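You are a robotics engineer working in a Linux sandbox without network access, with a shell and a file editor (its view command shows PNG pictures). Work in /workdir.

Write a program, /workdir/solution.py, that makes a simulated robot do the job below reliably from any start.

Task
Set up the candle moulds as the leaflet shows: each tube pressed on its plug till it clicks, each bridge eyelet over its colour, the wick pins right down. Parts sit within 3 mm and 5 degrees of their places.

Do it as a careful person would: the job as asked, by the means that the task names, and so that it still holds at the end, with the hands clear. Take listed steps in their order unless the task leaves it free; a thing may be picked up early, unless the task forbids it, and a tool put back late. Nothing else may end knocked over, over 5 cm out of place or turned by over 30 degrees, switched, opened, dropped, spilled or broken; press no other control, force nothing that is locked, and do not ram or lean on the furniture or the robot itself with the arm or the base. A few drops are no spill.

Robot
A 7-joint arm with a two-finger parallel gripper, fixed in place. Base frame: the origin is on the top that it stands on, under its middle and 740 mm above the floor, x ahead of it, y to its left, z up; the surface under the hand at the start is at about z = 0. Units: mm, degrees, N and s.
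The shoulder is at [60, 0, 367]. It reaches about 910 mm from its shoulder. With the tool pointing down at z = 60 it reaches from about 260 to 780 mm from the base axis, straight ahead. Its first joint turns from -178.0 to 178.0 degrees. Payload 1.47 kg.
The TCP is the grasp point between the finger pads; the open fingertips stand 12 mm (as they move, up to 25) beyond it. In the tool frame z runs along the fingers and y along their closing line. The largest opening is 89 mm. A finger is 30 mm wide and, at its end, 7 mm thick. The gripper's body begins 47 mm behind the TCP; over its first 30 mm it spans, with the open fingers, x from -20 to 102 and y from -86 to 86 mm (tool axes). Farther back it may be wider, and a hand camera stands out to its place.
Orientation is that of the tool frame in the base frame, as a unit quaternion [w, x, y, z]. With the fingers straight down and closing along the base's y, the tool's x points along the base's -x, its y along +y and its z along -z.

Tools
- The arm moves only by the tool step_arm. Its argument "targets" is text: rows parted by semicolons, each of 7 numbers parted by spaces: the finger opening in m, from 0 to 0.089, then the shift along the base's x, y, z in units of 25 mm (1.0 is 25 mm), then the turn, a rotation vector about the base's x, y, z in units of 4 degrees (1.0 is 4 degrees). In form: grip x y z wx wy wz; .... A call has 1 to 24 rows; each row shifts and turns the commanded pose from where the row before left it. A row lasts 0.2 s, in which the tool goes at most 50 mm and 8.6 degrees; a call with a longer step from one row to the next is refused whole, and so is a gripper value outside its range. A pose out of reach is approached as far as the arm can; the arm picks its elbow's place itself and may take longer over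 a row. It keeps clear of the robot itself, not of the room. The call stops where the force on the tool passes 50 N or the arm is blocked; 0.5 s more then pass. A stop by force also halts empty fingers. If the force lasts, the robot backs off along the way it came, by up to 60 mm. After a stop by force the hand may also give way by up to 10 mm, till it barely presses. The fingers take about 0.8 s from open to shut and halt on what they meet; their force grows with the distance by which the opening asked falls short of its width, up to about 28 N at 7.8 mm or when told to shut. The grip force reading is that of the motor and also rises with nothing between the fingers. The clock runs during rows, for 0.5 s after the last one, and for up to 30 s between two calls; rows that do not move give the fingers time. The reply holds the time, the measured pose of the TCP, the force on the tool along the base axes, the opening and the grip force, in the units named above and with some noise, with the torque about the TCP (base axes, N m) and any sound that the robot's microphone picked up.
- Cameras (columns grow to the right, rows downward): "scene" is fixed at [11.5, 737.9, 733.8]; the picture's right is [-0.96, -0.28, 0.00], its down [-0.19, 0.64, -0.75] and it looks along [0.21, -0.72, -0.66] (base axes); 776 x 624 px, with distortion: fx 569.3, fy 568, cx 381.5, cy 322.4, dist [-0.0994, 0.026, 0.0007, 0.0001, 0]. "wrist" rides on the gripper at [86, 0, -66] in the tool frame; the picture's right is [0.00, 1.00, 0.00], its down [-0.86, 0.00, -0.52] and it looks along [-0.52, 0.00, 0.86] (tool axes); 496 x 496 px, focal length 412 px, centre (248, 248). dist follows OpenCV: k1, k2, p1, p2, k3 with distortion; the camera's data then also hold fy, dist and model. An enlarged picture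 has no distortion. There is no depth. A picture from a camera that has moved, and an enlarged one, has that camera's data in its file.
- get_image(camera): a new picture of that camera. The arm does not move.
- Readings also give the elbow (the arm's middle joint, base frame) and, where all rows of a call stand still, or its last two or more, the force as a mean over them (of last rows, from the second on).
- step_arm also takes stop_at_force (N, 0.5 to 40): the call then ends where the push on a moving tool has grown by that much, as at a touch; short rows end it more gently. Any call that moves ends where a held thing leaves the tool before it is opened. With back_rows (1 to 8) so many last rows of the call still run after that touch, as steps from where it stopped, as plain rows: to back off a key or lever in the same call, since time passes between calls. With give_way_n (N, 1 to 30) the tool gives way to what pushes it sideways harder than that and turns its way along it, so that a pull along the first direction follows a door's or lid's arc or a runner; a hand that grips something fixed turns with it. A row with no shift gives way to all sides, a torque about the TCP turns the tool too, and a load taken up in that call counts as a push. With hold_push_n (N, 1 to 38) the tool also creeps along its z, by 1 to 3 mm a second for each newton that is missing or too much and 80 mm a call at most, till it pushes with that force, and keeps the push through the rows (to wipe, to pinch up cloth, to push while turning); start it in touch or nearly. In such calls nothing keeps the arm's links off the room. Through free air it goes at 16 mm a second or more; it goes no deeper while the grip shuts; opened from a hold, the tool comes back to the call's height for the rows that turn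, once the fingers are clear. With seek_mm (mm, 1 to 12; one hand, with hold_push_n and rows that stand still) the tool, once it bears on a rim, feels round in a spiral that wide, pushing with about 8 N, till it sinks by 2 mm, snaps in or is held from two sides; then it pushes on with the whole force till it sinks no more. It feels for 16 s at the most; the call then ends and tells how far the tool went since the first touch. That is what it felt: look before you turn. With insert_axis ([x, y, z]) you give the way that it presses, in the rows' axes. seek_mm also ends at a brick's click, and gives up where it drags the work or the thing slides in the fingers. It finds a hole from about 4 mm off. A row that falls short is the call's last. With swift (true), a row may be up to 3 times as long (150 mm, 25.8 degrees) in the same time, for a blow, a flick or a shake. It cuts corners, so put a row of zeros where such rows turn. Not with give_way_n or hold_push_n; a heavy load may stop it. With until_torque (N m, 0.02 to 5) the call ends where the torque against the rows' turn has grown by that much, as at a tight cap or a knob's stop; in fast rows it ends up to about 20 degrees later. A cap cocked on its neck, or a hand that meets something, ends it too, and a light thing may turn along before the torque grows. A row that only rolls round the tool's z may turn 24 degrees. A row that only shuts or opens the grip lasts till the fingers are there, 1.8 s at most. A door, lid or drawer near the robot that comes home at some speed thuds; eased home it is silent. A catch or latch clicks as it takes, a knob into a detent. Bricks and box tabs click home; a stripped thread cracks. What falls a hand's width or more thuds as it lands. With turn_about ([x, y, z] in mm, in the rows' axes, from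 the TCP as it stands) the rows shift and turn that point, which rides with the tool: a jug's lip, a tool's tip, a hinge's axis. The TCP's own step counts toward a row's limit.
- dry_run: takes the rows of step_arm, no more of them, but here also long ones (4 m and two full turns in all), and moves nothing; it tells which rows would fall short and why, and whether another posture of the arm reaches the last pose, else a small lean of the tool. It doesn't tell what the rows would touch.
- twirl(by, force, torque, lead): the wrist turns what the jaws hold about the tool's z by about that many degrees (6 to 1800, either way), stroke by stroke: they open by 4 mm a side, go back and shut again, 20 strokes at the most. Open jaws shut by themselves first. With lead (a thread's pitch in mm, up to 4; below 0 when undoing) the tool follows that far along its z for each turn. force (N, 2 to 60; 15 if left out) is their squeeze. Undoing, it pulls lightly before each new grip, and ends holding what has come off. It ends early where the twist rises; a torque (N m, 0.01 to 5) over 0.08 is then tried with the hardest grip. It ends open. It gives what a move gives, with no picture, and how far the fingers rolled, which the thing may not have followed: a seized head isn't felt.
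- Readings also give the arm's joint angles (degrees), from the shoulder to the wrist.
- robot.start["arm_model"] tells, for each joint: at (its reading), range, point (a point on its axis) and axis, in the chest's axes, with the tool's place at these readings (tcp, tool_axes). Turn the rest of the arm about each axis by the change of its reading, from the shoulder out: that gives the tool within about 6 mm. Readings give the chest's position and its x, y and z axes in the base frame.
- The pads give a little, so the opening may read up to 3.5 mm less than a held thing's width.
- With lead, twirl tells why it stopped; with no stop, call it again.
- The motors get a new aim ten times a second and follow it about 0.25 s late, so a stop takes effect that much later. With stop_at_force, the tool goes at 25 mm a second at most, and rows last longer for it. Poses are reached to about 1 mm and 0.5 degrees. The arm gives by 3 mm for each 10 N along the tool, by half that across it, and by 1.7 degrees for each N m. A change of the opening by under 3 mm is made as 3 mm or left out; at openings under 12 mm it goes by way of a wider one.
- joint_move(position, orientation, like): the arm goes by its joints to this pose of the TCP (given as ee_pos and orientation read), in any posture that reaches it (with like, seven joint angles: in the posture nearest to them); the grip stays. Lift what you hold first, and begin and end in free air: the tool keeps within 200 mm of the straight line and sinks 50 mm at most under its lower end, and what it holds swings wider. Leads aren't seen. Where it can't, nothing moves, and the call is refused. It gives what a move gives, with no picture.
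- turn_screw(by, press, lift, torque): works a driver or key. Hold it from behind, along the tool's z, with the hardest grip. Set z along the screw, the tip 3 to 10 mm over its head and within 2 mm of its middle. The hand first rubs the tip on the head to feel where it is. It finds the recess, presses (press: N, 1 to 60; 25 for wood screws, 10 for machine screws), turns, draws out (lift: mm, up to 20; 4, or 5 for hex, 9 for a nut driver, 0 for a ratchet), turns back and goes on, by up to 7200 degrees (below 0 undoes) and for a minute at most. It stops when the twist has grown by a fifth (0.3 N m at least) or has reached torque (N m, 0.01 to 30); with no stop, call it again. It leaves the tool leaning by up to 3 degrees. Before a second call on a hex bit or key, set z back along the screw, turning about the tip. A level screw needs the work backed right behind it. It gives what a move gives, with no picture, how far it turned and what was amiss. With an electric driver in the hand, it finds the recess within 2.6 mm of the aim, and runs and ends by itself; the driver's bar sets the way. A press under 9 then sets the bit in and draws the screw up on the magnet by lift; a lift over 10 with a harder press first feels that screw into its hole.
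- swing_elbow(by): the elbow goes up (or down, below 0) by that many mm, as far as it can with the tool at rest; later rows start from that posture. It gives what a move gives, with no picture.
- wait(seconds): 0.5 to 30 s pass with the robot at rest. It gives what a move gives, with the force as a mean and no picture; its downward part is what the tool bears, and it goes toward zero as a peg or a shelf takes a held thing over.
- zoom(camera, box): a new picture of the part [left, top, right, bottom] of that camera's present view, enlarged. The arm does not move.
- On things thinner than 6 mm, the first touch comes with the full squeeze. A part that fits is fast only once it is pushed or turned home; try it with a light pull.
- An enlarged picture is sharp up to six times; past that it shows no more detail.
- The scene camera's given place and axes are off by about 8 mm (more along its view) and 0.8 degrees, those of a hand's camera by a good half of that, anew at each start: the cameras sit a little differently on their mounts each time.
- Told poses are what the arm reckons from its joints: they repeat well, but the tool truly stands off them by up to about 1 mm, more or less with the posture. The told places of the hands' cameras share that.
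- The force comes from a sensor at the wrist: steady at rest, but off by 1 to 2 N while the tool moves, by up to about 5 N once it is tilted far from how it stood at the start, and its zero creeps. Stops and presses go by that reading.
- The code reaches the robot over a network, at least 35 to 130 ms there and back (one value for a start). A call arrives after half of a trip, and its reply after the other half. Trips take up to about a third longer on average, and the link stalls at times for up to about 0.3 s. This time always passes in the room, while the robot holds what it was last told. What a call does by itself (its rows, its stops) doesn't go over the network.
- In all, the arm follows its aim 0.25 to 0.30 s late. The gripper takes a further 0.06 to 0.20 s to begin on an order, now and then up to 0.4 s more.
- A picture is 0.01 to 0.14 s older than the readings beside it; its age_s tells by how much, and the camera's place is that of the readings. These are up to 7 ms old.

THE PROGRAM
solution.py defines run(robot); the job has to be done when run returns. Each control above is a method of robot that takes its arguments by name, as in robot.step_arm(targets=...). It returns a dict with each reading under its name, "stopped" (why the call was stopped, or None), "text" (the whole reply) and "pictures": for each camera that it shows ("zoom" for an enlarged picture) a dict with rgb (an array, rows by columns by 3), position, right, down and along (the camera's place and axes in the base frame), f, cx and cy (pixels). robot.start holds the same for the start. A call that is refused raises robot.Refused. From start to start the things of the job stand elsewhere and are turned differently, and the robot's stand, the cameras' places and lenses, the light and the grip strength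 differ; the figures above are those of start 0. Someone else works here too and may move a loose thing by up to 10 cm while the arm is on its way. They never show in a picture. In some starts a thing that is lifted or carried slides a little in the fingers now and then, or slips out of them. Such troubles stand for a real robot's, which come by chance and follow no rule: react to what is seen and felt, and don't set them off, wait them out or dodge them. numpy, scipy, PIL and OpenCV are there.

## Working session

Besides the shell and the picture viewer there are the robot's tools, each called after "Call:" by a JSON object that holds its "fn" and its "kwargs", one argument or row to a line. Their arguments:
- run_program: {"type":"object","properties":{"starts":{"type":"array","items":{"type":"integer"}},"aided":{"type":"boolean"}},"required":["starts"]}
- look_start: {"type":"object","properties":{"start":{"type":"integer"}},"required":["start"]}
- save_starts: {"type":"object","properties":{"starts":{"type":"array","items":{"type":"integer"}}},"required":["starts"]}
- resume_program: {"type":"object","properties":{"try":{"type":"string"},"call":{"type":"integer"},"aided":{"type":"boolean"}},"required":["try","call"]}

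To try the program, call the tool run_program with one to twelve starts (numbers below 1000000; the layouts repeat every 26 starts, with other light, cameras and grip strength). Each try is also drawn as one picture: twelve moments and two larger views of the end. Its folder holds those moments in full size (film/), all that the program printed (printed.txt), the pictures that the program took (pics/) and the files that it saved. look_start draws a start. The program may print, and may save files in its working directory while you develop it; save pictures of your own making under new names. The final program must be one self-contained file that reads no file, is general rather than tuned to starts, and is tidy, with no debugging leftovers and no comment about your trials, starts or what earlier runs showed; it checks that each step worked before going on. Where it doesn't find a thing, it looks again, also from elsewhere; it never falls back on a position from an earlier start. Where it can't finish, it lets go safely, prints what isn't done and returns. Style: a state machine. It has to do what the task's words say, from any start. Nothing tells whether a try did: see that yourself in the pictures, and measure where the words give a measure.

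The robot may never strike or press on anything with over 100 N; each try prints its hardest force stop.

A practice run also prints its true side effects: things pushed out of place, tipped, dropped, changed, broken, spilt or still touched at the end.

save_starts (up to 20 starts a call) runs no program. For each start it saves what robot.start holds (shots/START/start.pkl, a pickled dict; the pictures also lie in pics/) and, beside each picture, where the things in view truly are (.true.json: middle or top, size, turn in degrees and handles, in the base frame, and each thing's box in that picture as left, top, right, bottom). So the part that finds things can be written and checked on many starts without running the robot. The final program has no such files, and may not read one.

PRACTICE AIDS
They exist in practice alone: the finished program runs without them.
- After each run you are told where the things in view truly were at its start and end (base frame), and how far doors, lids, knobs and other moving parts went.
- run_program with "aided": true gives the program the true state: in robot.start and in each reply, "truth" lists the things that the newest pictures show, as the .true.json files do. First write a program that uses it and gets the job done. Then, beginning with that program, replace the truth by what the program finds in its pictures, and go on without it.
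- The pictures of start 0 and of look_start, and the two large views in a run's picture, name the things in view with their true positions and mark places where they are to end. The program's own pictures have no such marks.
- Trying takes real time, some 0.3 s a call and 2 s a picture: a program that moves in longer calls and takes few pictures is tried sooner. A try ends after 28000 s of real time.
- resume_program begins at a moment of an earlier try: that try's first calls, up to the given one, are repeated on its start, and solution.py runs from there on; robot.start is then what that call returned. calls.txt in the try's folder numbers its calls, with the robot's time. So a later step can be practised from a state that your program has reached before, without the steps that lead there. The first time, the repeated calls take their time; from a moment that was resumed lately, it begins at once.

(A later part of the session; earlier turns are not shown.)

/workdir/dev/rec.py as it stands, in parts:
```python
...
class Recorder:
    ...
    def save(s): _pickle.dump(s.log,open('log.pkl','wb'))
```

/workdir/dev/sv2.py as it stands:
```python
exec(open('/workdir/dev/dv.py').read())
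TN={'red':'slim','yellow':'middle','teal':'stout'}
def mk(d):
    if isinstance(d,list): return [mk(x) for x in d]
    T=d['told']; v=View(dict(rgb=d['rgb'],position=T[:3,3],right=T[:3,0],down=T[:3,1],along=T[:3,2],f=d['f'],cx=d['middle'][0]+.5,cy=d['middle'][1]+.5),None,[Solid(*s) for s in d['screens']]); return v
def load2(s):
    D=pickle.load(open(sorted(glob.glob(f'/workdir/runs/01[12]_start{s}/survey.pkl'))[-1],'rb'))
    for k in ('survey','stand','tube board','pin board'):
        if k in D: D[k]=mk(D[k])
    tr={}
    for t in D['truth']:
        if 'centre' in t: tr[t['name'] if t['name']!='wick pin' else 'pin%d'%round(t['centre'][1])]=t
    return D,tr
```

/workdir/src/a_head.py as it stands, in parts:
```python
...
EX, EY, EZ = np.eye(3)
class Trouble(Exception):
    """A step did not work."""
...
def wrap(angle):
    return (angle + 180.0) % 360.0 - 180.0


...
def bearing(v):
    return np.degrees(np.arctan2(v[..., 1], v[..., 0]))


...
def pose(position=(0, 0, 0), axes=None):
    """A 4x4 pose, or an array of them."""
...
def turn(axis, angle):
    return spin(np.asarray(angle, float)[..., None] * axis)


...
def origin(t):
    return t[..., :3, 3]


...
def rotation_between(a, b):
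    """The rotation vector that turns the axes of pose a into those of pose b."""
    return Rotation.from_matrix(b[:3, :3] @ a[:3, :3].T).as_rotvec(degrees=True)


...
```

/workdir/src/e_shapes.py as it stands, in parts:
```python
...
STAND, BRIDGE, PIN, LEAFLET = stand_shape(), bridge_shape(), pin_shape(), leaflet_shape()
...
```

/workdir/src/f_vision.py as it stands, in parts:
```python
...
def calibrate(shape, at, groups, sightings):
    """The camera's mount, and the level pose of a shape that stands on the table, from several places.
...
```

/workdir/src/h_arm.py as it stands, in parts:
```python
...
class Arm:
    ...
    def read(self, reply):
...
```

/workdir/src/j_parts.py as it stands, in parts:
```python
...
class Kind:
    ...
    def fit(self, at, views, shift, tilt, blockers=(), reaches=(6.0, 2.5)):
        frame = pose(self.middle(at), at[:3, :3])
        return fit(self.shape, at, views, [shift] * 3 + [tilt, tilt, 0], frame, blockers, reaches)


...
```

View /workdir/tmp/a.png

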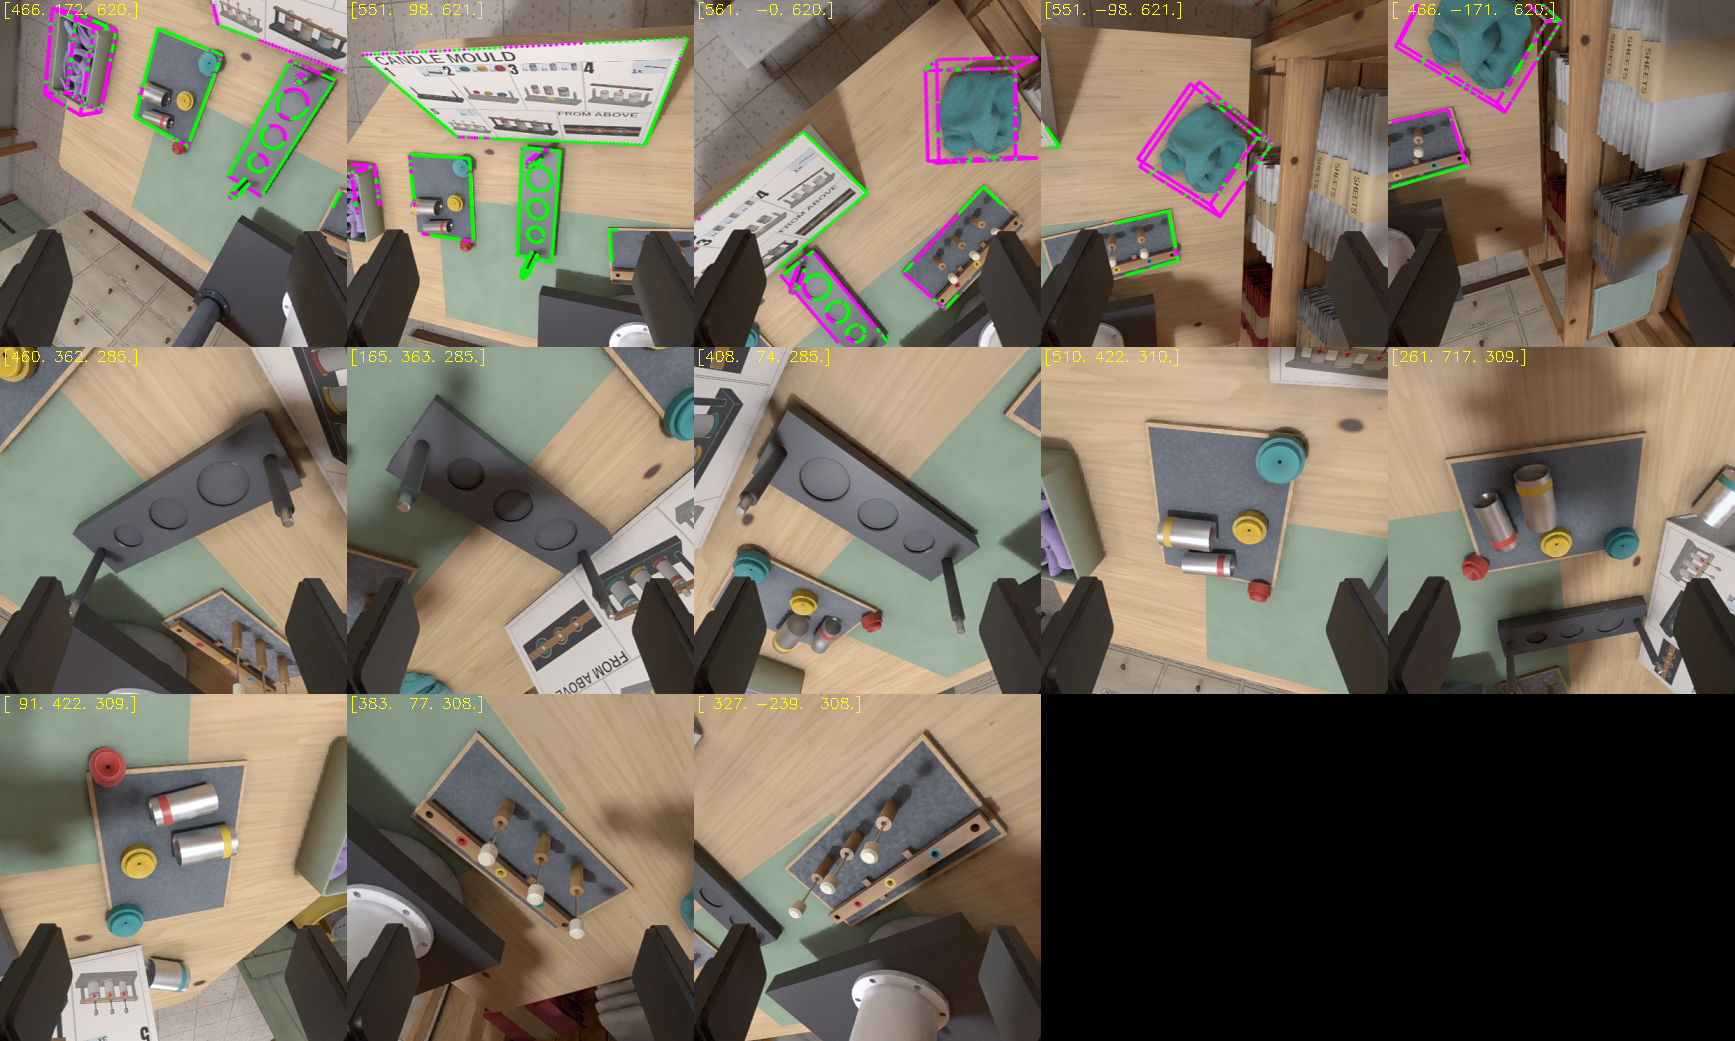

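Call:
{"fn": "run_program", "kwargs": {
  "starts": [0,2,3,5,10,12,13,14,16,21,23],
  "aided": true
}}

```text
start 0: the program ran to its end; ended at 44 s after 63 calls; force stops 0; side effects: none; picture: runs/012_start0/film.png
truly, at the start (base frame, mm): candle mould stand middle [283.0, 79.0, 62.0], turned -73.0 degrees; red mould plug middle [119.0, 319.0, 16.0], turned -142.0 degrees; wick pin middle [225.0, -151.0, 63.0], turned -90.0 degrees; yellow mould plug middle [243.0, 290.0, 19.0], turned 171.0 degrees; wick pin middle [225.0, -211.0, 63.0], turned -90.0 degrees; teal mould plug middle [315.0, 305.0, 19.0], turned -90.0 degrees; wick pin middle [225.0, -271.0, 63.0], turned -90.0 degrees; pin bridge middle [155.0, -210.0, 21.0], turned -90.0 degrees; slim mould tube middle [179.0, 406.0, 24.0], turned -96.0 degrees; middle mould tube middle [240.0, 395.0, 43.0], turned -90.0 degrees; stout mould tube middle [306.0, 411.0, 32.0], turned -66.0 degrees; tube board middle [245.0, 350.0, 4.0], turned -90.0 degrees; purple towel middle [211.0, 621.0, 28.0], its own corners [[150.0, 677.0, 55.0], [118.0, 568.0, 33.0], [268.0, 558.0, 38.0], [302.0, 674.0, 8.0]], 18% lying open; green linen box middle [210.0, 620.0, 35.0], turned -90.0 degrees; leaflet middle [492.0, 106.0, 133.0], turned -94.0 degrees
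truly, at the end (base frame, mm): candle mould stand middle [283.0, 79.0, 62.0], turned -73.0 degrees; red mould plug middle [119.0, 319.0, 16.0], turned -142.0 degrees; wick pin middle [225.0, -151.0, 63.0], turned -90.0 degrees; yellow mould plug middle [243.0, 290.0, 19.0], turned 171.0 degrees; wick pin middle [225.0, -211.0, 63.0], turned -90.0 degrees; teal mould plug middle [315.0, 305.0, 19.0], turned -90.0 degrees; wick pin middle [225.0, -271.0, 63.0], turned -90.0 degrees; pin bridge middle [155.0, -210.0, 21.0], turned -90.0 degrees; slim mould tube middle [179.0, 406.0, 24.0], turned -96.0 degrees; middle mould tube middle [240.0, 395.0, 43.0], turned -90.0 degrees; stout mould tube middle [306.0, 411.0, 32.0], turned -66.0 degrees; pin board middle [190.0, -210.0, 27.0], turned -90.0 degrees; teal t-shirt middle [390.0, -413.0, 30.0], its own corners (two of the hem, then the upper outer ends) [[336.0, -429.0, 1.0], [349.0, -367.0, 1.0], [372.0, -317.0, 1.0], [435.0, -431.0, 1.0]], the middle of its top edge [378.0, -362.0, 33.0], 21% lying open; banded pack of pillowcases middle [-22.0, -686.0, 228.0], turned 179.0 degrees; banded pack of pillowcases middle [-22.0, -686.0, 193.0], turned -178.0 degrees; banded pack of pillowcases middle [-22.0, -686.0, 158.0], turned -178.0 degrees
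[1.16, 1.16, 1.18, 2.28]

start 2: the program ran to its end; ended at 47 s after 62 calls; force stops 0; side effects: none; picture: runs/012_start2/film.png
truly, at the start (base frame, mm): candle mould stand middle [268.0, 87.0, 62.0], turned -109.0 degrees; red mould plug middle [145.0, 335.0, 19.0], turned -144.0 degrees; wick pin middle [225.0, -151.0, 63.0], turned -90.0 degrees; yellow mould plug middle [224.0, 313.0, 19.0], turned 74.0 degrees; wick pin middle [225.0, -211.0, 63.0], turned -90.0 degrees; teal mould plug middle [313.0, 311.0, 19.0], turned -87.0 degrees; wick pin middle [225.0, -271.0, 63.0], turned -90.0 degrees; slim mould tube middle [159.0, 393.0, 43.0], turned -87.0 degrees; middle mould tube middle [234.0, 397.0, 43.0], turned -87.0 degrees; stout mould tube middle [309.0, 401.0, 43.0], turned -87.0 degrees; leaflet middle [493.0, 142.0, 133.0], turned -90.0 degrees; tube board middle [241.0, 352.0, 4.0], turned -87.0 degrees
truly, at the end (base frame, mm): candle mould stand middle [268.0, 87.0, 62.0], turned -109.0 degrees; red mould plug middle [145.0, 335.0, 19.0], turned -144.0 degrees; wick pin middle [225.0, -151.0, 63.0], turned -90.0 degrees; yellow mould plug middle [224.0, 313.0, 19.0], turned 74.0 degrees; wick pin middle [225.0, -211.0, 63.0], turned -90.0 degrees; teal mould plug middle [313.0, 311.0, 19.0], turned -87.0 degrees; wick pin middle [225.0, -271.0, 63.0], turned -90.0 degrees; pin bridge middle [155.0, -210.0, 21.0], turned -90.0 degrees; slim mould tube middle [159.0, 393.0, 43.0], turned -87.0 degrees; middle mould tube middle [234.0, 397.0, 43.0], turned -87.0 degrees; stout mould tube middle [309.0, 401.0, 43.0], turned -87.0 degrees; pin board middle [190.0, -210.0, 27.0], turned -90.0 degrees; teal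 t-shirt middle [390.0, -413.0, 30.0], its own corners (two of the hem, then the upper outer ends) [[336.0, -429.0, 1.0], [349.0, -367.0, 1.0], [372.0, -317.0, 1.0], [435.0, -431.0, 1.0]], the middle of its top edge [378.0, -362.0, 33.0], 21% lying open; banded pack of pillowcases middle [-22.0, -686.0, 228.0], turned 179.0 degrees; banded pack of pillowcases middle [-22.0, -686.0, 193.0], turned -178.0 degrees; banded pack of pillowcases middle [-22.0, -686.0, 158.0], turned -178.0 degrees
[1.0, 1.1, 1.16, 2.33]

start 3: the program ran to its end; ended at 42 s after 60 calls; force stops 0; side effects: none; picture: runs/012_start3/film.png
truly, at the start (base frame, mm): candle mould stand middle [463.0, 18.0, 62.0], turned -135.0 degrees; red mould plug middle [591.0, 226.0, 19.0], turned -178.0 degrees; wick pin middle [252.0, -110.0, 63.0], turned -139.0 degrees; yellow mould plug middle [605.0, 121.0, 19.0], turned 62.0 degrees; wick pin middle [207.0, -149.0, 63.0], turned -139.0 degrees; teal mould plug middle [677.0, 89.0, 18.0], turned -32.0 degrees; wick pin middle [161.0, -188.0, 63.0], turned -139.0 degrees; pin bridge middle [162.0, -96.0, 21.0], turned -139.0 degrees; slim mould tube middle [571.0, 294.0, 24.0], turned -58.0 degrees; middle mould tube middle [661.0, 251.0, 43.0], turned -135.0 degrees; stout mould tube middle [714.0, 198.0, 43.0], turned -135.0 degrees; leaflet middle [633.0, -152.0, 133.0], turned -135.0 degrees; pin board middle [185.0, -122.0, 27.0], turned -139.0 degrees
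truly, at the end (base frame, mm): candle mould stand middle [463.0, 18.0, 62.0], turned -135.0 degrees; red mould plug middle [591.0, 226.0, 19.0], turned -178.0 degrees; wick pin middle [252.0, -110.0, 63.0], turned -139.0 degrees; yellow mould plug middle [605.0, 121.0, 19.0], turned 62.0 degrees; wick pin middle [207.0, -149.0, 63.0], turned -139.0 degrees; teal mould plug middle [677.0, 89.0, 18.0], turned -32.0 degrees; wick pin middle [161.0, -188.0, 63.0], turned -139.0 degrees; pin bridge middle [162.0, -96.0, 21.0], turned -139.0 degrees; slim mould tube middle [571.0, 294.0, 24.0], turned -58.0 degrees; middle mould tube middle [661.0, 251.0, 43.0], turned -135.0 degrees; stout mould tube middle [714.0, 198.0, 43.0], turned -135.0 degrees; pin board middle [185.0, -122.0, 27.0], turned -139.0 degrees; teal t-shirt middle [196.0, -427.0, 30.0], its own corners (two of the hem, then the upper outer ends) [[146.0, -400.0, 1.0], [199.0, -364.0, 1.0], [251.0, -346.0, 1.0], [215.0, -470.0, 1.0]], the middle of its top edge [224.0, -382.0, 33.0], 21% lying open; banded pack of sheets middle [-46.0, -616.0, 265.0], turned 138.0 degrees; banded pack of sheets middle [-44.0, -618.0, 215.0], turned 133.0 degrees; banded pack of pillowcases middle [-289.0, -328.0, 228.0], turned 134.0 degrees
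[1.17, 1.1, 1.12, 2.02]

start 5: the program ran to its end; ended at 48 s after 64 calls; force stops 0; side effects: none; picture: runs/012_start5/film.png
truly, at the start (base frame, mm): candle mould stand middle [281.0, 0.0, 62.0], turned -74.0 degrees; wick pin middle [183.0, -246.0, 63.0], turned -83.0 degrees; yellow mould plug middle [240.0, 205.0, 19.0], turned -90.0 degrees; wick pin middle [190.0, -306.0, 63.0], turned -83.0 degrees; teal mould plug middle [315.0, 205.0, 19.0], turned -90.0 degrees; wick pin middle [198.0, -366.0, 63.0], turned -83.0 degrees; pin bridge middle [121.0, -314.0, 21.0], turned -83.0 degrees; middle mould tube middle [224.0, 289.0, 28.0], turned -172.0 degrees; stout mould tube middle [355.0, 289.0, 32.0], turned 43.0 degrees; pin board middle [156.0, -309.0, 27.0], turned -83.0 degrees; teal t-shirt middle [390.0, -513.0, 30.0], its own corners (two of the hem, then the upper outer ends) [[336.0, -529.0, 1.0], [349.0, -467.0, 1.0], [372.0, -417.0, 1.0], [435.0, -531.0, 1.0]], the middle of its top edge [378.0, -462.0, 33.0], 21% lying open
truly, at the end (base frame, mm): candle mould stand middle [281.0, 0.0, 62.0], turned -74.0 degrees; red mould plug middle [181.0, 174.0, 19.0], turned -95.0 degrees; wick pin middle [183.0, -246.0, 63.0], turned -83.0 degrees; yellow mould plug middle [240.0, 205.0, 19.0], turned -90.0 degrees; wick pin middle [190.0, -306.0, 63.0], turned -83.0 degrees; teal mould plug middle [315.0, 205.0, 19.0], turned -90.0 degrees; wick pin middle [198.0, -366.0, 63.0], turned -83.0 degrees; pin bridge middle [121.0, -314.0, 21.0], turned -83.0 degrees; middle mould tube middle [224.0, 289.0, 28.0], turned -172.0 degrees; stout mould tube middle [355.0, 289.0, 32.0], turned 43.0 degrees; pin board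 middle [156.0, -309.0, 27.0], turned -83.0 degrees; teal t-shirt middle [390.0, -513.0, 30.0], its own corners (two of the hem, then the upper outer ends) [[336.0, -529.0, 1.0], [349.0, -467.0, 1.0], [372.0, -417.0, 1.0], [435.0, -531.0, 1.0]], the middle of its top edge [378.0, -462.0, 33.0], 21% lying open; banded pack of pillowcases middle [-22.0, -786.0, 228.0], turned 179.0 degrees
[1.1, 1.07, 1.06, 2.51]

start 10: the program ran to its end; ended at 43 s after 63 calls; force stops 0; side effects: none; picture: runs/012_start10/film.png
truly, at the start (base frame, mm): candle mould stand middle [302.0, 188.0, 62.0], turned 6.0 degrees; red mould plug middle [209.0, 386.0, 19.0], turned 84.0 degrees; wick pin middle [274.0, -101.0, 63.0], turned -90.0 degrees; yellow mould plug middle [290.0, 316.0, 19.0], turned 113.0 degrees; wick pin middle [275.0, -161.0, 63.0], turned -90.0 degrees; teal mould plug middle [365.0, 355.0, 19.0], turned -90.0 degrees; wick pin middle [275.0, -221.0, 63.0], turned -90.0 degrees; pin bridge middle [205.0, -160.0, 21.0], turned -90.0 degrees; slim mould tube middle [215.0, 445.0, 43.0], turned -90.0 degrees; middle mould tube middle [273.0, 431.0, 28.0], turned -7.0 degrees; stout mould tube middle [365.0, 445.0, 43.0], turned -90.0 degrees; leaflet middle [560.0, 132.0, 133.0], turned -90.0 degrees
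truly, at the end (base frame, mm): candle mould stand middle [302.0, 188.0, 62.0], turned 6.0 degrees; red mould plug middle [209.0, 386.0, 19.0], turned 84.0 degrees; wick pin middle [274.0, -101.0, 63.0], turned -90.0 degrees; yellow mould plug middle [290.0, 316.0, 19.0], turned 113.0 degrees; wick pin middle [275.0, -161.0, 63.0], turned -90.0 degrees; teal mould plug middle [365.0, 355.0, 19.0], turned -90.0 degrees; wick pin middle [275.0, -221.0, 63.0], turned -90.0 degrees; pin bridge middle [205.0, -160.0, 21.0], turned -90.0 degrees; slim mould tube middle [215.0, 445.0, 43.0], turned -90.0 degrees; middle mould tube middle [273.0, 431.0, 28.0], turned -7.0 degrees; stout mould tube middle [365.0, 445.0, 43.0], turned -90.0 degrees; pin board middle [240.0, -160.0, 27.0], turned -90.0 degrees; teal t-shirt middle [440.0, -363.0, 30.0], its own corners (two of the hem, then the upper outer ends) [[386.0, -379.0, 1.0], [399.0, -317.0, 1.0], [422.0, -267.0, 1.0], [485.0, -380.0, 1.0]], the middle of its top edge [428.0, -312.0, 33.0], 21% lying open; banded pack of pillowcases middle [28.0, -636.0, 228.0], turned 179.0 degrees; banded pack of pillowcases middle [28.0, -636.0, 193.0], turned -178.0 degrees; banded pack of pillowcases middle [28.0, -636.0, 158.0], turned -178.0 degrees
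[0.94, 1.11, 1.22, 2.55]

start 12: the program ran to its end; ended at 46 s after 61 calls; force stops 0; side effects: none; picture: runs/012_start12/film.png
truly, at the start (base frame, mm): candle mould stand middle [315.0, -68.0, 62.0], turned -138.0 degrees; red mould plug middle [403.0, 170.0, 19.0], turned -135.0 degrees; wick pin middle [123.0, -195.0, 63.0], turned -135.0 degrees; yellow mould plug middle [419.0, 97.0, 19.0], turned 28.0 degrees; wick pin middle [80.0, -237.0, 63.0], turned -135.0 degrees; teal mould plug middle [509.0, 64.0, 19.0], turned -135.0 degrees; wick pin middle [38.0, -279.0, 63.0], turned -135.0 degrees; slim mould tube middle [447.0, 256.0, 24.0], turned -126.0 degrees; middle mould tube middle [527.0, 186.0, 28.0], turned -85.0 degrees; stout mould tube middle [607.0, 72.0, 29.0], turned -52.0 degrees; leaflet middle [481.0, -224.0, 133.0], turned -135.0 degrees
truly, at the end (base frame, mm): candle mould stand middle [315.0, -68.0, 62.0], turned -138.0 degrees; red mould plug middle [403.0, 170.0, 19.0], turned -135.0 degrees; wick pin middle [123.0, -195.0, 63.0], turned -135.0 degrees; yellow mould plug middle [419.0, 97.0, 19.0], turned 28.0 degrees; wick pin middle [80.0, -237.0, 63.0], turned -135.0 degrees; teal mould plug middle [509.0, 64.0, 19.0], turned -135.0 degrees; wick pin middle [38.0, -279.0, 63.0], turned -135.0 degrees; pin bridge middle [32.0, -187.0, 21.0], turned -135.0 degrees; slim mould tube middle [447.0, 256.0, 24.0], turned -126.0 degrees; middle mould tube middle [527.0, 186.0, 28.0], turned -85.0 degrees; stout mould tube middle [607.0, 72.0, 29.0], turned -52.0 degrees; pin board middle [57.0, -212.0, 27.0], turned -135.0 degrees; teal t-shirt middle [54.0, -497.0, 30.0], its own corners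 (two of the hem, then the upper outer ends) [[5.0, -471.0, 1.0], [58.0, -435.0, 1.0], [109.0, -417.0, 1.0], [73.0, -541.0, 1.0]], the middle of its top edge [82.0, -453.0, 33.0], 21% lying open; banded pack of pillowcases middle [-430.0, -398.0, 228.0], turned 134.0 degrees; banded pack of pillowcases middle [-430.0, -399.0, 193.0], turned 137.0 degrees; banded pack of pillowcases middle [-430.0, -398.0, 158.0], turned 137.0 degrees
[1.2, 1.11, 0.98, 2.19]

start 13: the program ran to its end; ended at 43 s after 61 calls; force stops 0; side effects: none; picture: runs/012_start13/film.png
truly, at the start (base frame, mm): candle mould stand middle [323.0, -366.0, 62.0], turned -95.0 degrees; red mould plug middle [228.0, -207.0, 15.0], turned 24.0 degrees; wick pin middle [249.0, -601.0, 63.0], turned -84.0 degrees; yellow mould plug middle [293.0, -136.0, 19.0], turned -82.0 degrees; wick pin middle [256.0, -660.0, 63.0], turned -84.0 degrees; teal mould plug middle [362.0, -167.0, 19.0], turned -89.0 degrees; wick pin middle [263.0, -720.0, 63.0], turned -84.0 degrees; pin bridge middle [187.0, -667.0, 21.0], turned -84.0 degrees; slim mould tube middle [212.0, -119.0, 24.0], turned -44.0 degrees; middle mould tube middle [280.0, -47.0, 43.0], turned -82.0 degrees; stout mould tube middle [350.0, -61.0, 32.0], turned -83.0 degrees; pin board middle [222.0, -663.0, 27.0], turned -84.0 degrees
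truly, at the end (base frame, mm): candle mould stand middle [323.0, -366.0, 62.0], turned -95.0 degrees; red mould plug middle [228.0, -207.0, 15.0], turned 24.0 degrees; wick pin middle [249.0, -601.0, 63.0], turned -84.0 degrees; yellow mould plug middle [293.0, -136.0, 19.0], turned -82.0 degrees; wick pin middle [256.0, -660.0, 63.0], turned -84.0 degrees; teal mould plug middle [362.0, -167.0, 19.0], turned -89.0 degrees; wick pin middle [263.0, -720.0, 63.0], turned -84.0 degrees; pin bridge middle [187.0, -667.0, 21.0], turned -84.0 degrees; slim mould tube middle [212.0, -119.0, 24.0], turned -44.0 degrees; middle mould tube middle [280.0, -47.0, 43.0], turned -82.0 degrees; stout mould tube middle [350.0, -61.0, 32.0], turned -83.0 degrees; pin board middle [222.0, -663.0, 27.0], turned -84.0 degrees; teal t-shirt middle [440.0, -863.0, 30.0], its own corners (two of the hem, then the upper outer ends) [[386.0, -879.0, 1.0], [398.0, -817.0, 1.0], [422.0, -767.0, 1.0], [485.0, -881.0, 1.0]], the middle of its top edge [428.0, -812.0, 33.0], 21% lying open; leaflet middle [553.0, -366.0, 133.0], turned -89.0 degrees
[1.15, 1.01, 1.1, 2.02]

start 14: the program ran to its end; ended at 47 s after 64 calls; force stops 0; side effects: none; picture: runs/012_start14/film.png
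truly, at the start (base frame, mm): candle mould stand middle [277.0, 6.0, 62.0], turned -88.0 degrees; red mould plug middle [173.0, 149.0, 16.0], turned -120.0 degrees; wick pin middle [184.0, -251.0, 63.0], turned -81.0 degrees; yellow mould plug middle [252.0, 216.0, 19.0], turned 8.0 degrees; wick pin middle [193.0, -310.0, 63.0], turned -81.0 degrees; teal mould plug middle [359.0, 204.0, 19.0], turned 89.0 degrees; wick pin middle [203.0, -369.0, 63.0], turned -81.0 degrees; slim mould tube middle [149.0, 268.0, 24.0], turned -96.0 degrees; middle mould tube middle [253.0, 293.0, 28.0], turned -126.0 degrees; stout mould tube middle [344.0, 298.0, 32.0], turned 169.0 degrees; leaflet middle [485.0, -84.0, 133.0], turned -96.0 degrees; tube board middle [245.0, 250.0, 4.0], turned -90.0 degrees
truly, at the end (base frame, mm): candle mould stand middle [277.0, 6.0, 62.0], turned -88.0 degrees; red mould plug middle [173.0, 149.0, 16.0], turned -120.0 degrees; wick pin middle [184.0, -251.0, 63.0], turned -81.0 degrees; yellow mould plug middle [252.0, 216.0, 19.0], turned 8.0 degrees; wick pin middle [193.0, -310.0, 63.0], turned -81.0 degrees; teal mould plug middle [359.0, 204.0, 19.0], turned 89.0 degrees; wick pin middle [203.0, -369.0, 63.0], turned -81.0 degrees; pin bridge middle [125.0, -320.0, 21.0], turned -81.0 degrees; slim mould tube middle [149.0, 268.0, 24.0], turned -96.0 degrees; middle mould tube middle [253.0, 293.0, 28.0], turned -126.0 degrees; stout mould tube middle [344.0, 298.0, 32.0], turned 169.0 degrees; pin board middle [159.0, -315.0, 27.0], turned -81.0 degrees; teal t-shirt middle [390.0, -513.0, 30.0], its own corners (two of the hem, then the upper outer ends) [[336.0, -529.0, 1.0], [349.0, -467.0, 1.0], [372.0, -417.0, 1.0],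 [435.0, -531.0, 1.0]], the middle of its top edge [378.0, -462.0, 33.0], 21% lying open; banded pack of pillowcases middle [-22.0, -786.0, 228.0], turned 179.0 degrees; banded pack of pillowcases middle [-22.0, -786.0, 193.0], turned -178.0 degrees; banded pack of pillowcases middle [-22.0, -786.0, 158.0], turned -178.0 degrees
[1.09, 1.04, 1.08, 2.34]

start 16: the program ran to its end; ended at 42 s after 63 calls; force stops 0; side effects: none; picture: runs/012_start16/film.png
truly, at the start (base frame, mm): candle mould stand middle [279.0, -88.0, 62.0], turned -136.0 degrees; red mould plug middle [324.0, 146.0, 19.0], turned 54.0 degrees; wick pin middle [88.0, -230.0, 63.0], turned -136.0 degrees; yellow mould plug middle [402.0, 133.0, 19.0], turned -166.0 degrees; wick pin middle [45.0, -272.0, 63.0], turned -136.0 degrees; teal mould plug middle [479.0, 22.0, 19.0], turned -118.0 degrees; wick pin middle [2.0, -313.0, 63.0], turned -136.0 degrees; slim mould tube middle [385.0, 209.0, 24.0], turned -67.0 degrees; middle mould tube middle [520.0, 155.0, 28.0], turned -156.0 degrees; stout mould tube middle [589.0, -16.0, 24.0], turned 89.0 degrees; tube board middle [462.0, 130.0, 4.0], turned -135.0 degrees; leaflet middle [449.0, -235.0, 133.0], turned -138.0 degrees; purple towel middle [624.0, 325.0, 28.0], its own corners [[621.0, 408.0, 55.0], [520.0, 354.0, 33.0], [620.0, 240.0, 38.0], [726.0, 298.0, 8.0]], 18% lying open; green linen box middle [622.0, 325.0, 35.0], turned -135.0 degrees
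truly, at the end (base frame, mm): candle mould stand middle [279.0, -88.0, 62.0], turned -136.0 degrees; red mould plug middle [324.0, 146.0, 19.0], turned 54.0 degrees; wick pin middle [88.0, -230.0, 63.0], turned -136.0 degrees; yellow mould plug middle [402.0, 133.0, 19.0], turned -166.0 degrees; wick pin middle [45.0, -272.0, 63.0], turned -136.0 degrees; teal mould plug middle [479.0, 22.0, 19.0], turned -118.0 degrees; wick pin middle [2.0, -313.0, 63.0], turned -136.0 degrees; pin bridge middle [-3.0, -221.0, 21.0], turned -136.0 degrees; slim mould tube middle [385.0, 209.0, 24.0], turned -67.0 degrees; middle mould tube middle [520.0, 155.0, 28.0], turned -156.0 degrees; stout mould tube middle [589.0, -16.0, 24.0], turned 89.0 degrees; pin board middle [21.0, -246.0, 27.0], turned -136.0 degrees; teal t-shirt middle [19.0, -533.0, 30.0], its own corners (two of the hem, then the upper outer ends) [[-31.0, -506.0, 1.0], [22.0, -470.0, 1.0], [74.0, -452.0, 1.0], [38.0, -577.0, 1.0]], the middle of its top edge [47.0, -488.0, 33.0], 21% lying open; banded pack of pillowcases middle [-465.0, -434.0, 228.0], turned 134.0 degrees; banded pack of pillowcases middle [-465.0, -434.0, 193.0], turned 137.0 degrees; banded pack of pillowcases middle [-466.0, -433.0, 158.0], turned 137.0 degrees
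[1.24, 1.28, 1.0, 2.04]

start 21: the program ran to its end; ended at 43 s after 60 calls; force stops 0; side effects: none; picture: runs/012_start21/film.png
truly, at the start (base frame, mm): candle mould stand middle [459.0, 73.0, 62.0], turned -69.0 degrees; red mould plug middle [580.0, 254.0, 19.0], turned -168.0 degrees; yellow mould plug middle [598.0, 187.0, 19.0], turned -135.0 degrees; teal mould plug middle [683.0, 90.0, 17.0], turned 126.0 degrees; wick pin middle [165.0, -191.0, 63.0], turned -129.0 degrees; pin bridge middle [150.0, -101.0, 21.0], turned -129.0 degrees; slim mould tube middle [608.0, 304.0, 43.0], turned -135.0 degrees; middle mould tube middle [660.0, 218.0, 28.0], turned -145.0 degrees; stout mould tube middle [707.0, 170.0, 32.0], turned -29.0 degrees; tube board middle [633.0, 216.0, 4.0], turned -135.0 degrees
truly, at the end (base frame, mm): candle mould stand middle [459.0, 73.0, 62.0], turned -69.0 degrees; red mould plug middle [580.0, 254.0, 19.0], turned -168.0 degrees; wick pin middle [241.0, -98.0, 63.0], turned -129.0 degrees; yellow mould plug middle [598.0, 187.0, 19.0], turned -135.0 degrees; wick pin middle [203.0, -145.0, 63.0], turned -129.0 degrees; teal mould plug middle [683.0, 90.0, 17.0], turned 126.0 degrees; wick pin middle [165.0, -191.0, 63.0], turned -129.0 degrees; pin bridge middle [150.0, -101.0, 21.0], turned -129.0 degrees; slim mould tube middle [608.0, 304.0, 43.0], turned -135.0 degrees; middle mould tube middle [660.0, 218.0, 28.0], turned -145.0 degrees; stout mould tube middle [707.0, 170.0, 32.0], turned -29.0 degrees; pin board middle [177.0, -123.0, 27.0], turned -129.0 degrees; teal t-shirt middle [196.0, -427.0, 30.0], its own corners (two of the hem, then the upper outer ends) [[146.0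, -400.0, 1.0], [199.0, -364.0, 1.0], [251.0, -346.0, 1.0], [215.0, -470.0, 1.0]], the middle of its top edge [224.0, -382.0, 33.0], 21% lying open; banded pack of sheets middle [-46.0, -616.0, 265.0], turned 138.0 degrees; banded pack of sheets middle [-44.0, -618.0, 215.0], turned 133.0 degrees; leaflet middle [568.0, -196.0, 133.0], turned -138.0 degrees
[1.02, 1.16, 1.1, 1.87]

start 23: the program ran to its end; ended at 41 s after 62 calls; force stops 0; side effects: none; picture: runs/012_start23/film.png
truly, at the start (base frame, mm): candle mould stand middle [269.0, -94.0, 62.0], turned -89.0 degrees; red mould plug middle [191.0, 116.0, 19.0], turned 176.0 degrees; wick pin middle [210.0, -340.0, 63.0], turned -87.0 degrees; yellow mould plug middle [246.0, 112.0, 19.0], turned -89.0 degrees; wick pin middle [213.0, -400.0, 63.0], turned -87.0 degrees; teal mould plug middle [358.0, 52.0, 16.0], turned 174.0 degrees; wick pin middle [217.0, -460.0, 63.0], turned -87.0 degrees; pin bridge middle [144.0, -404.0, 21.0], turned -87.0 degrees; slim mould tube middle [190.0, 172.0, 24.0], turned -63.0 degrees; middle mould tube middle [244.0, 202.0, 43.0], turned -89.0 degrees; stout mould tube middle [335.0, 141.0, 32.0], turned -84.0 degrees; leaflet middle [505.0, -191.0, 133.0], turned -90.0 degrees; tube board middle [250.0, 157.0, 4.0], turned -89.0 degrees
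truly, at the end (base frame, mm): candle mould stand middle [269.0, -94.0, 62.0], turned -89.0 degrees; red mould plug middle [191.0, 116.0, 19.0], turned 176.0 degrees; wick pin middle [210.0, -340.0, 63.0], turned -87.0 degrees; yellow mould plug middle [246.0, 112.0, 19.0], turned -89.0 degrees; wick pin middle [213.0, -400.0, 63.0], turned -87.0 degrees; teal mould plug middle [358.0, 52.0, 16.0], turned 174.0 degrees; wick pin middle [217.0, -460.0, 63.0], turned -87.0 degrees; pin bridge middle [144.0, -404.0, 21.0], turned -87.0 degrees; slim mould tube middle [190.0, 172.0, 24.0], turned -63.0 degrees; middle mould tube middle [244.0, 202.0, 43.0], turned -89.0 degrees; stout mould tube middle [335.0, 141.0, 32.0], turned -84.0 degrees; pin board middle [179.0, -402.0, 27.0], turned -87.0 degrees; teal t-shirt middle [390.0, -613.0, 30.0], its own corners (two of the hem, then the upper outer ends) [[336.0, -629.0, 1.0], [349.0, -567.0, 1.0], [372.0, -517.0, 1.0], [435.0, -631.0, 1.0]], the middle of its top edge [378.0, -562.0, 33.0], 21% lying open; leaflet middle [505.0, -191.0, 133.0], turned -90.0 degrees
[1.13, 1.2, 1.11, 2.14]
```

```bash
cd /workdir
cat >> src/i_find.py <<'E'


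def fit_stand(at, groups):
    """Calibrates the camera's mount on views of the stand from several places; gives it and the stand's pose."""
    trials = []
    for guess in (at, at @ turn(EZ, 180)):
        fits = [fit(STAND, guess, views, (7, 7, 6, 0.6, 0.6, 1.5), reaches=(16, 7, 2.5)) for views in groups]
        trials.append((np.mean([agreement for _, agreement in fits]), guess, fits))
    _, at, fits = max(trials, key=lambda trial: trial[0])
    good = [i for i, (_, agreement) in enumerate(fits) if agreement > 0.55]
    if len(good) < 3:
        raise Trouble("the stand was not seen well")
    mount, at, play = calibrate(STAND, at, [groups[i] for i in good], [fits[i][0] for i in good])
    print([round(float(a),2) for t in trials for _,a in t[2]],round(play,1))
    if play > 4:
        raise Trouble("the views of the stand do not agree")
    return mount, at
E
cat > tmp/t4.py <<'E'
exec(open('/workdir/dev/sv2.py').read())
for s in map(int,sys.argv[1:]):
    D,tr=load2(s); F=D['F']; t=time.time()
    print('%2d'%s,end=' ')
    try: M,S=fit_stand(F['stand'],[g[1:] for g in D['stand']])
    except Trouble as e: print(e); continue
    np.save(f'tmp/cal{s}.npy',[M,S])
    T=tr['candle mould stand']
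    print('    ',origin(M),rotation_between(np.eye(4),M),'err',origin(S)[:2]-T['centre'][:2],round(wrap(bearing(S[:3,0])-T['yaw']),1),round(time.time()-t),flush=True)
E
python tmp/t4.py 0 2 3 5 10 12 >tmp/o1 2>&1 & python tmp/t4.py 13 14 16 21 23 25 > tmp/o2 2>&1; wait; cat tmp/o1 tmp/o2
```

```text
 0 [0.94, 0.9, 0.94, 0.57, 0.69, 0.59] 0.7
     [ 5.6  -1.93 -9.33] [ 0.15 -0.33  0.03] err [0.17 0.55] 0.4 3
 2 the stand was not seen well
 3 [0.95, 0.89, 0.94, 0.62, 0.63, 0.61] 1.1
     [ 2.24 -3.51  0.37] [ 0.07  0.57 -0.05] err [0.07 0.03] 0.0 3
 5 [0.94, 0.8, 0.83, 0.57, 0.54, 0.63] 2.3
     [ 5.07 -3.61  1.1 ] [ 0.52 -0.42  0.24] err [-0.04 -0.29] -0.9 3
10 [0.97, 0.95, 0.88, 0.63, 0.59, 0.63] 1.3
     [1.41 1.18 2.78] [0.38 0.01 0.01] err [-0.56 -0.44] 0.1 4
12 [0.9, 0.65, 0.84, 0.61, 0.62, 0.41] 1.6
     [-1.85  6.35  0.72] [ 0.03 -0.17  0.37] err [-0.38  0.16] -0.6 3
13 [0.84, 0.95, 0.94, 0.6, 0.41, 0.68] 1.8
     [-4.34 -6.11 -2.52] [ 0.11 -0.28 -0.05] err [-0.54 -0.12] 0.1 3
14 [0.93, 0.87, 0.88, 0.53, 0.65, 0.62] 1.1
     [ 0.8  -1.64  2.17] [-0.4  -0.53 -0.11] err [0.46 0.63] 0.2 3
16 [0.95, 0.9, 0.82, 0.65, 0.6, 0.6] 1.6
     [ 3.25  1.62 -3.83] [-0.08 -0.28  0.63] err [ 0.57 -0.08] -1.4 3
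21 [0.9, 0.97, 0.91, 0.58, 0.68, 0.66] 1.8
     [-2.05 -2.97  6.  ] [ 0.32 -0.24 -0.38] err [-0.77  0.03] 0.2 3
23 [0.97, 0.98, 0.88, 0.57, 0.55, 0.66] 1.4
     [3.01 5.28 1.19] [ 0.25  0.08 -0.18] err [0.27 0.3 ] -0.1 3
25 [0.92, 0.91, 0.96, 0.6, 0.64, 0.62] 0.8
     [-1.75 -0.06 -3.75] [-0.22 -0.   -0.16] err [-0.15 -0.39] -0.6 3
```

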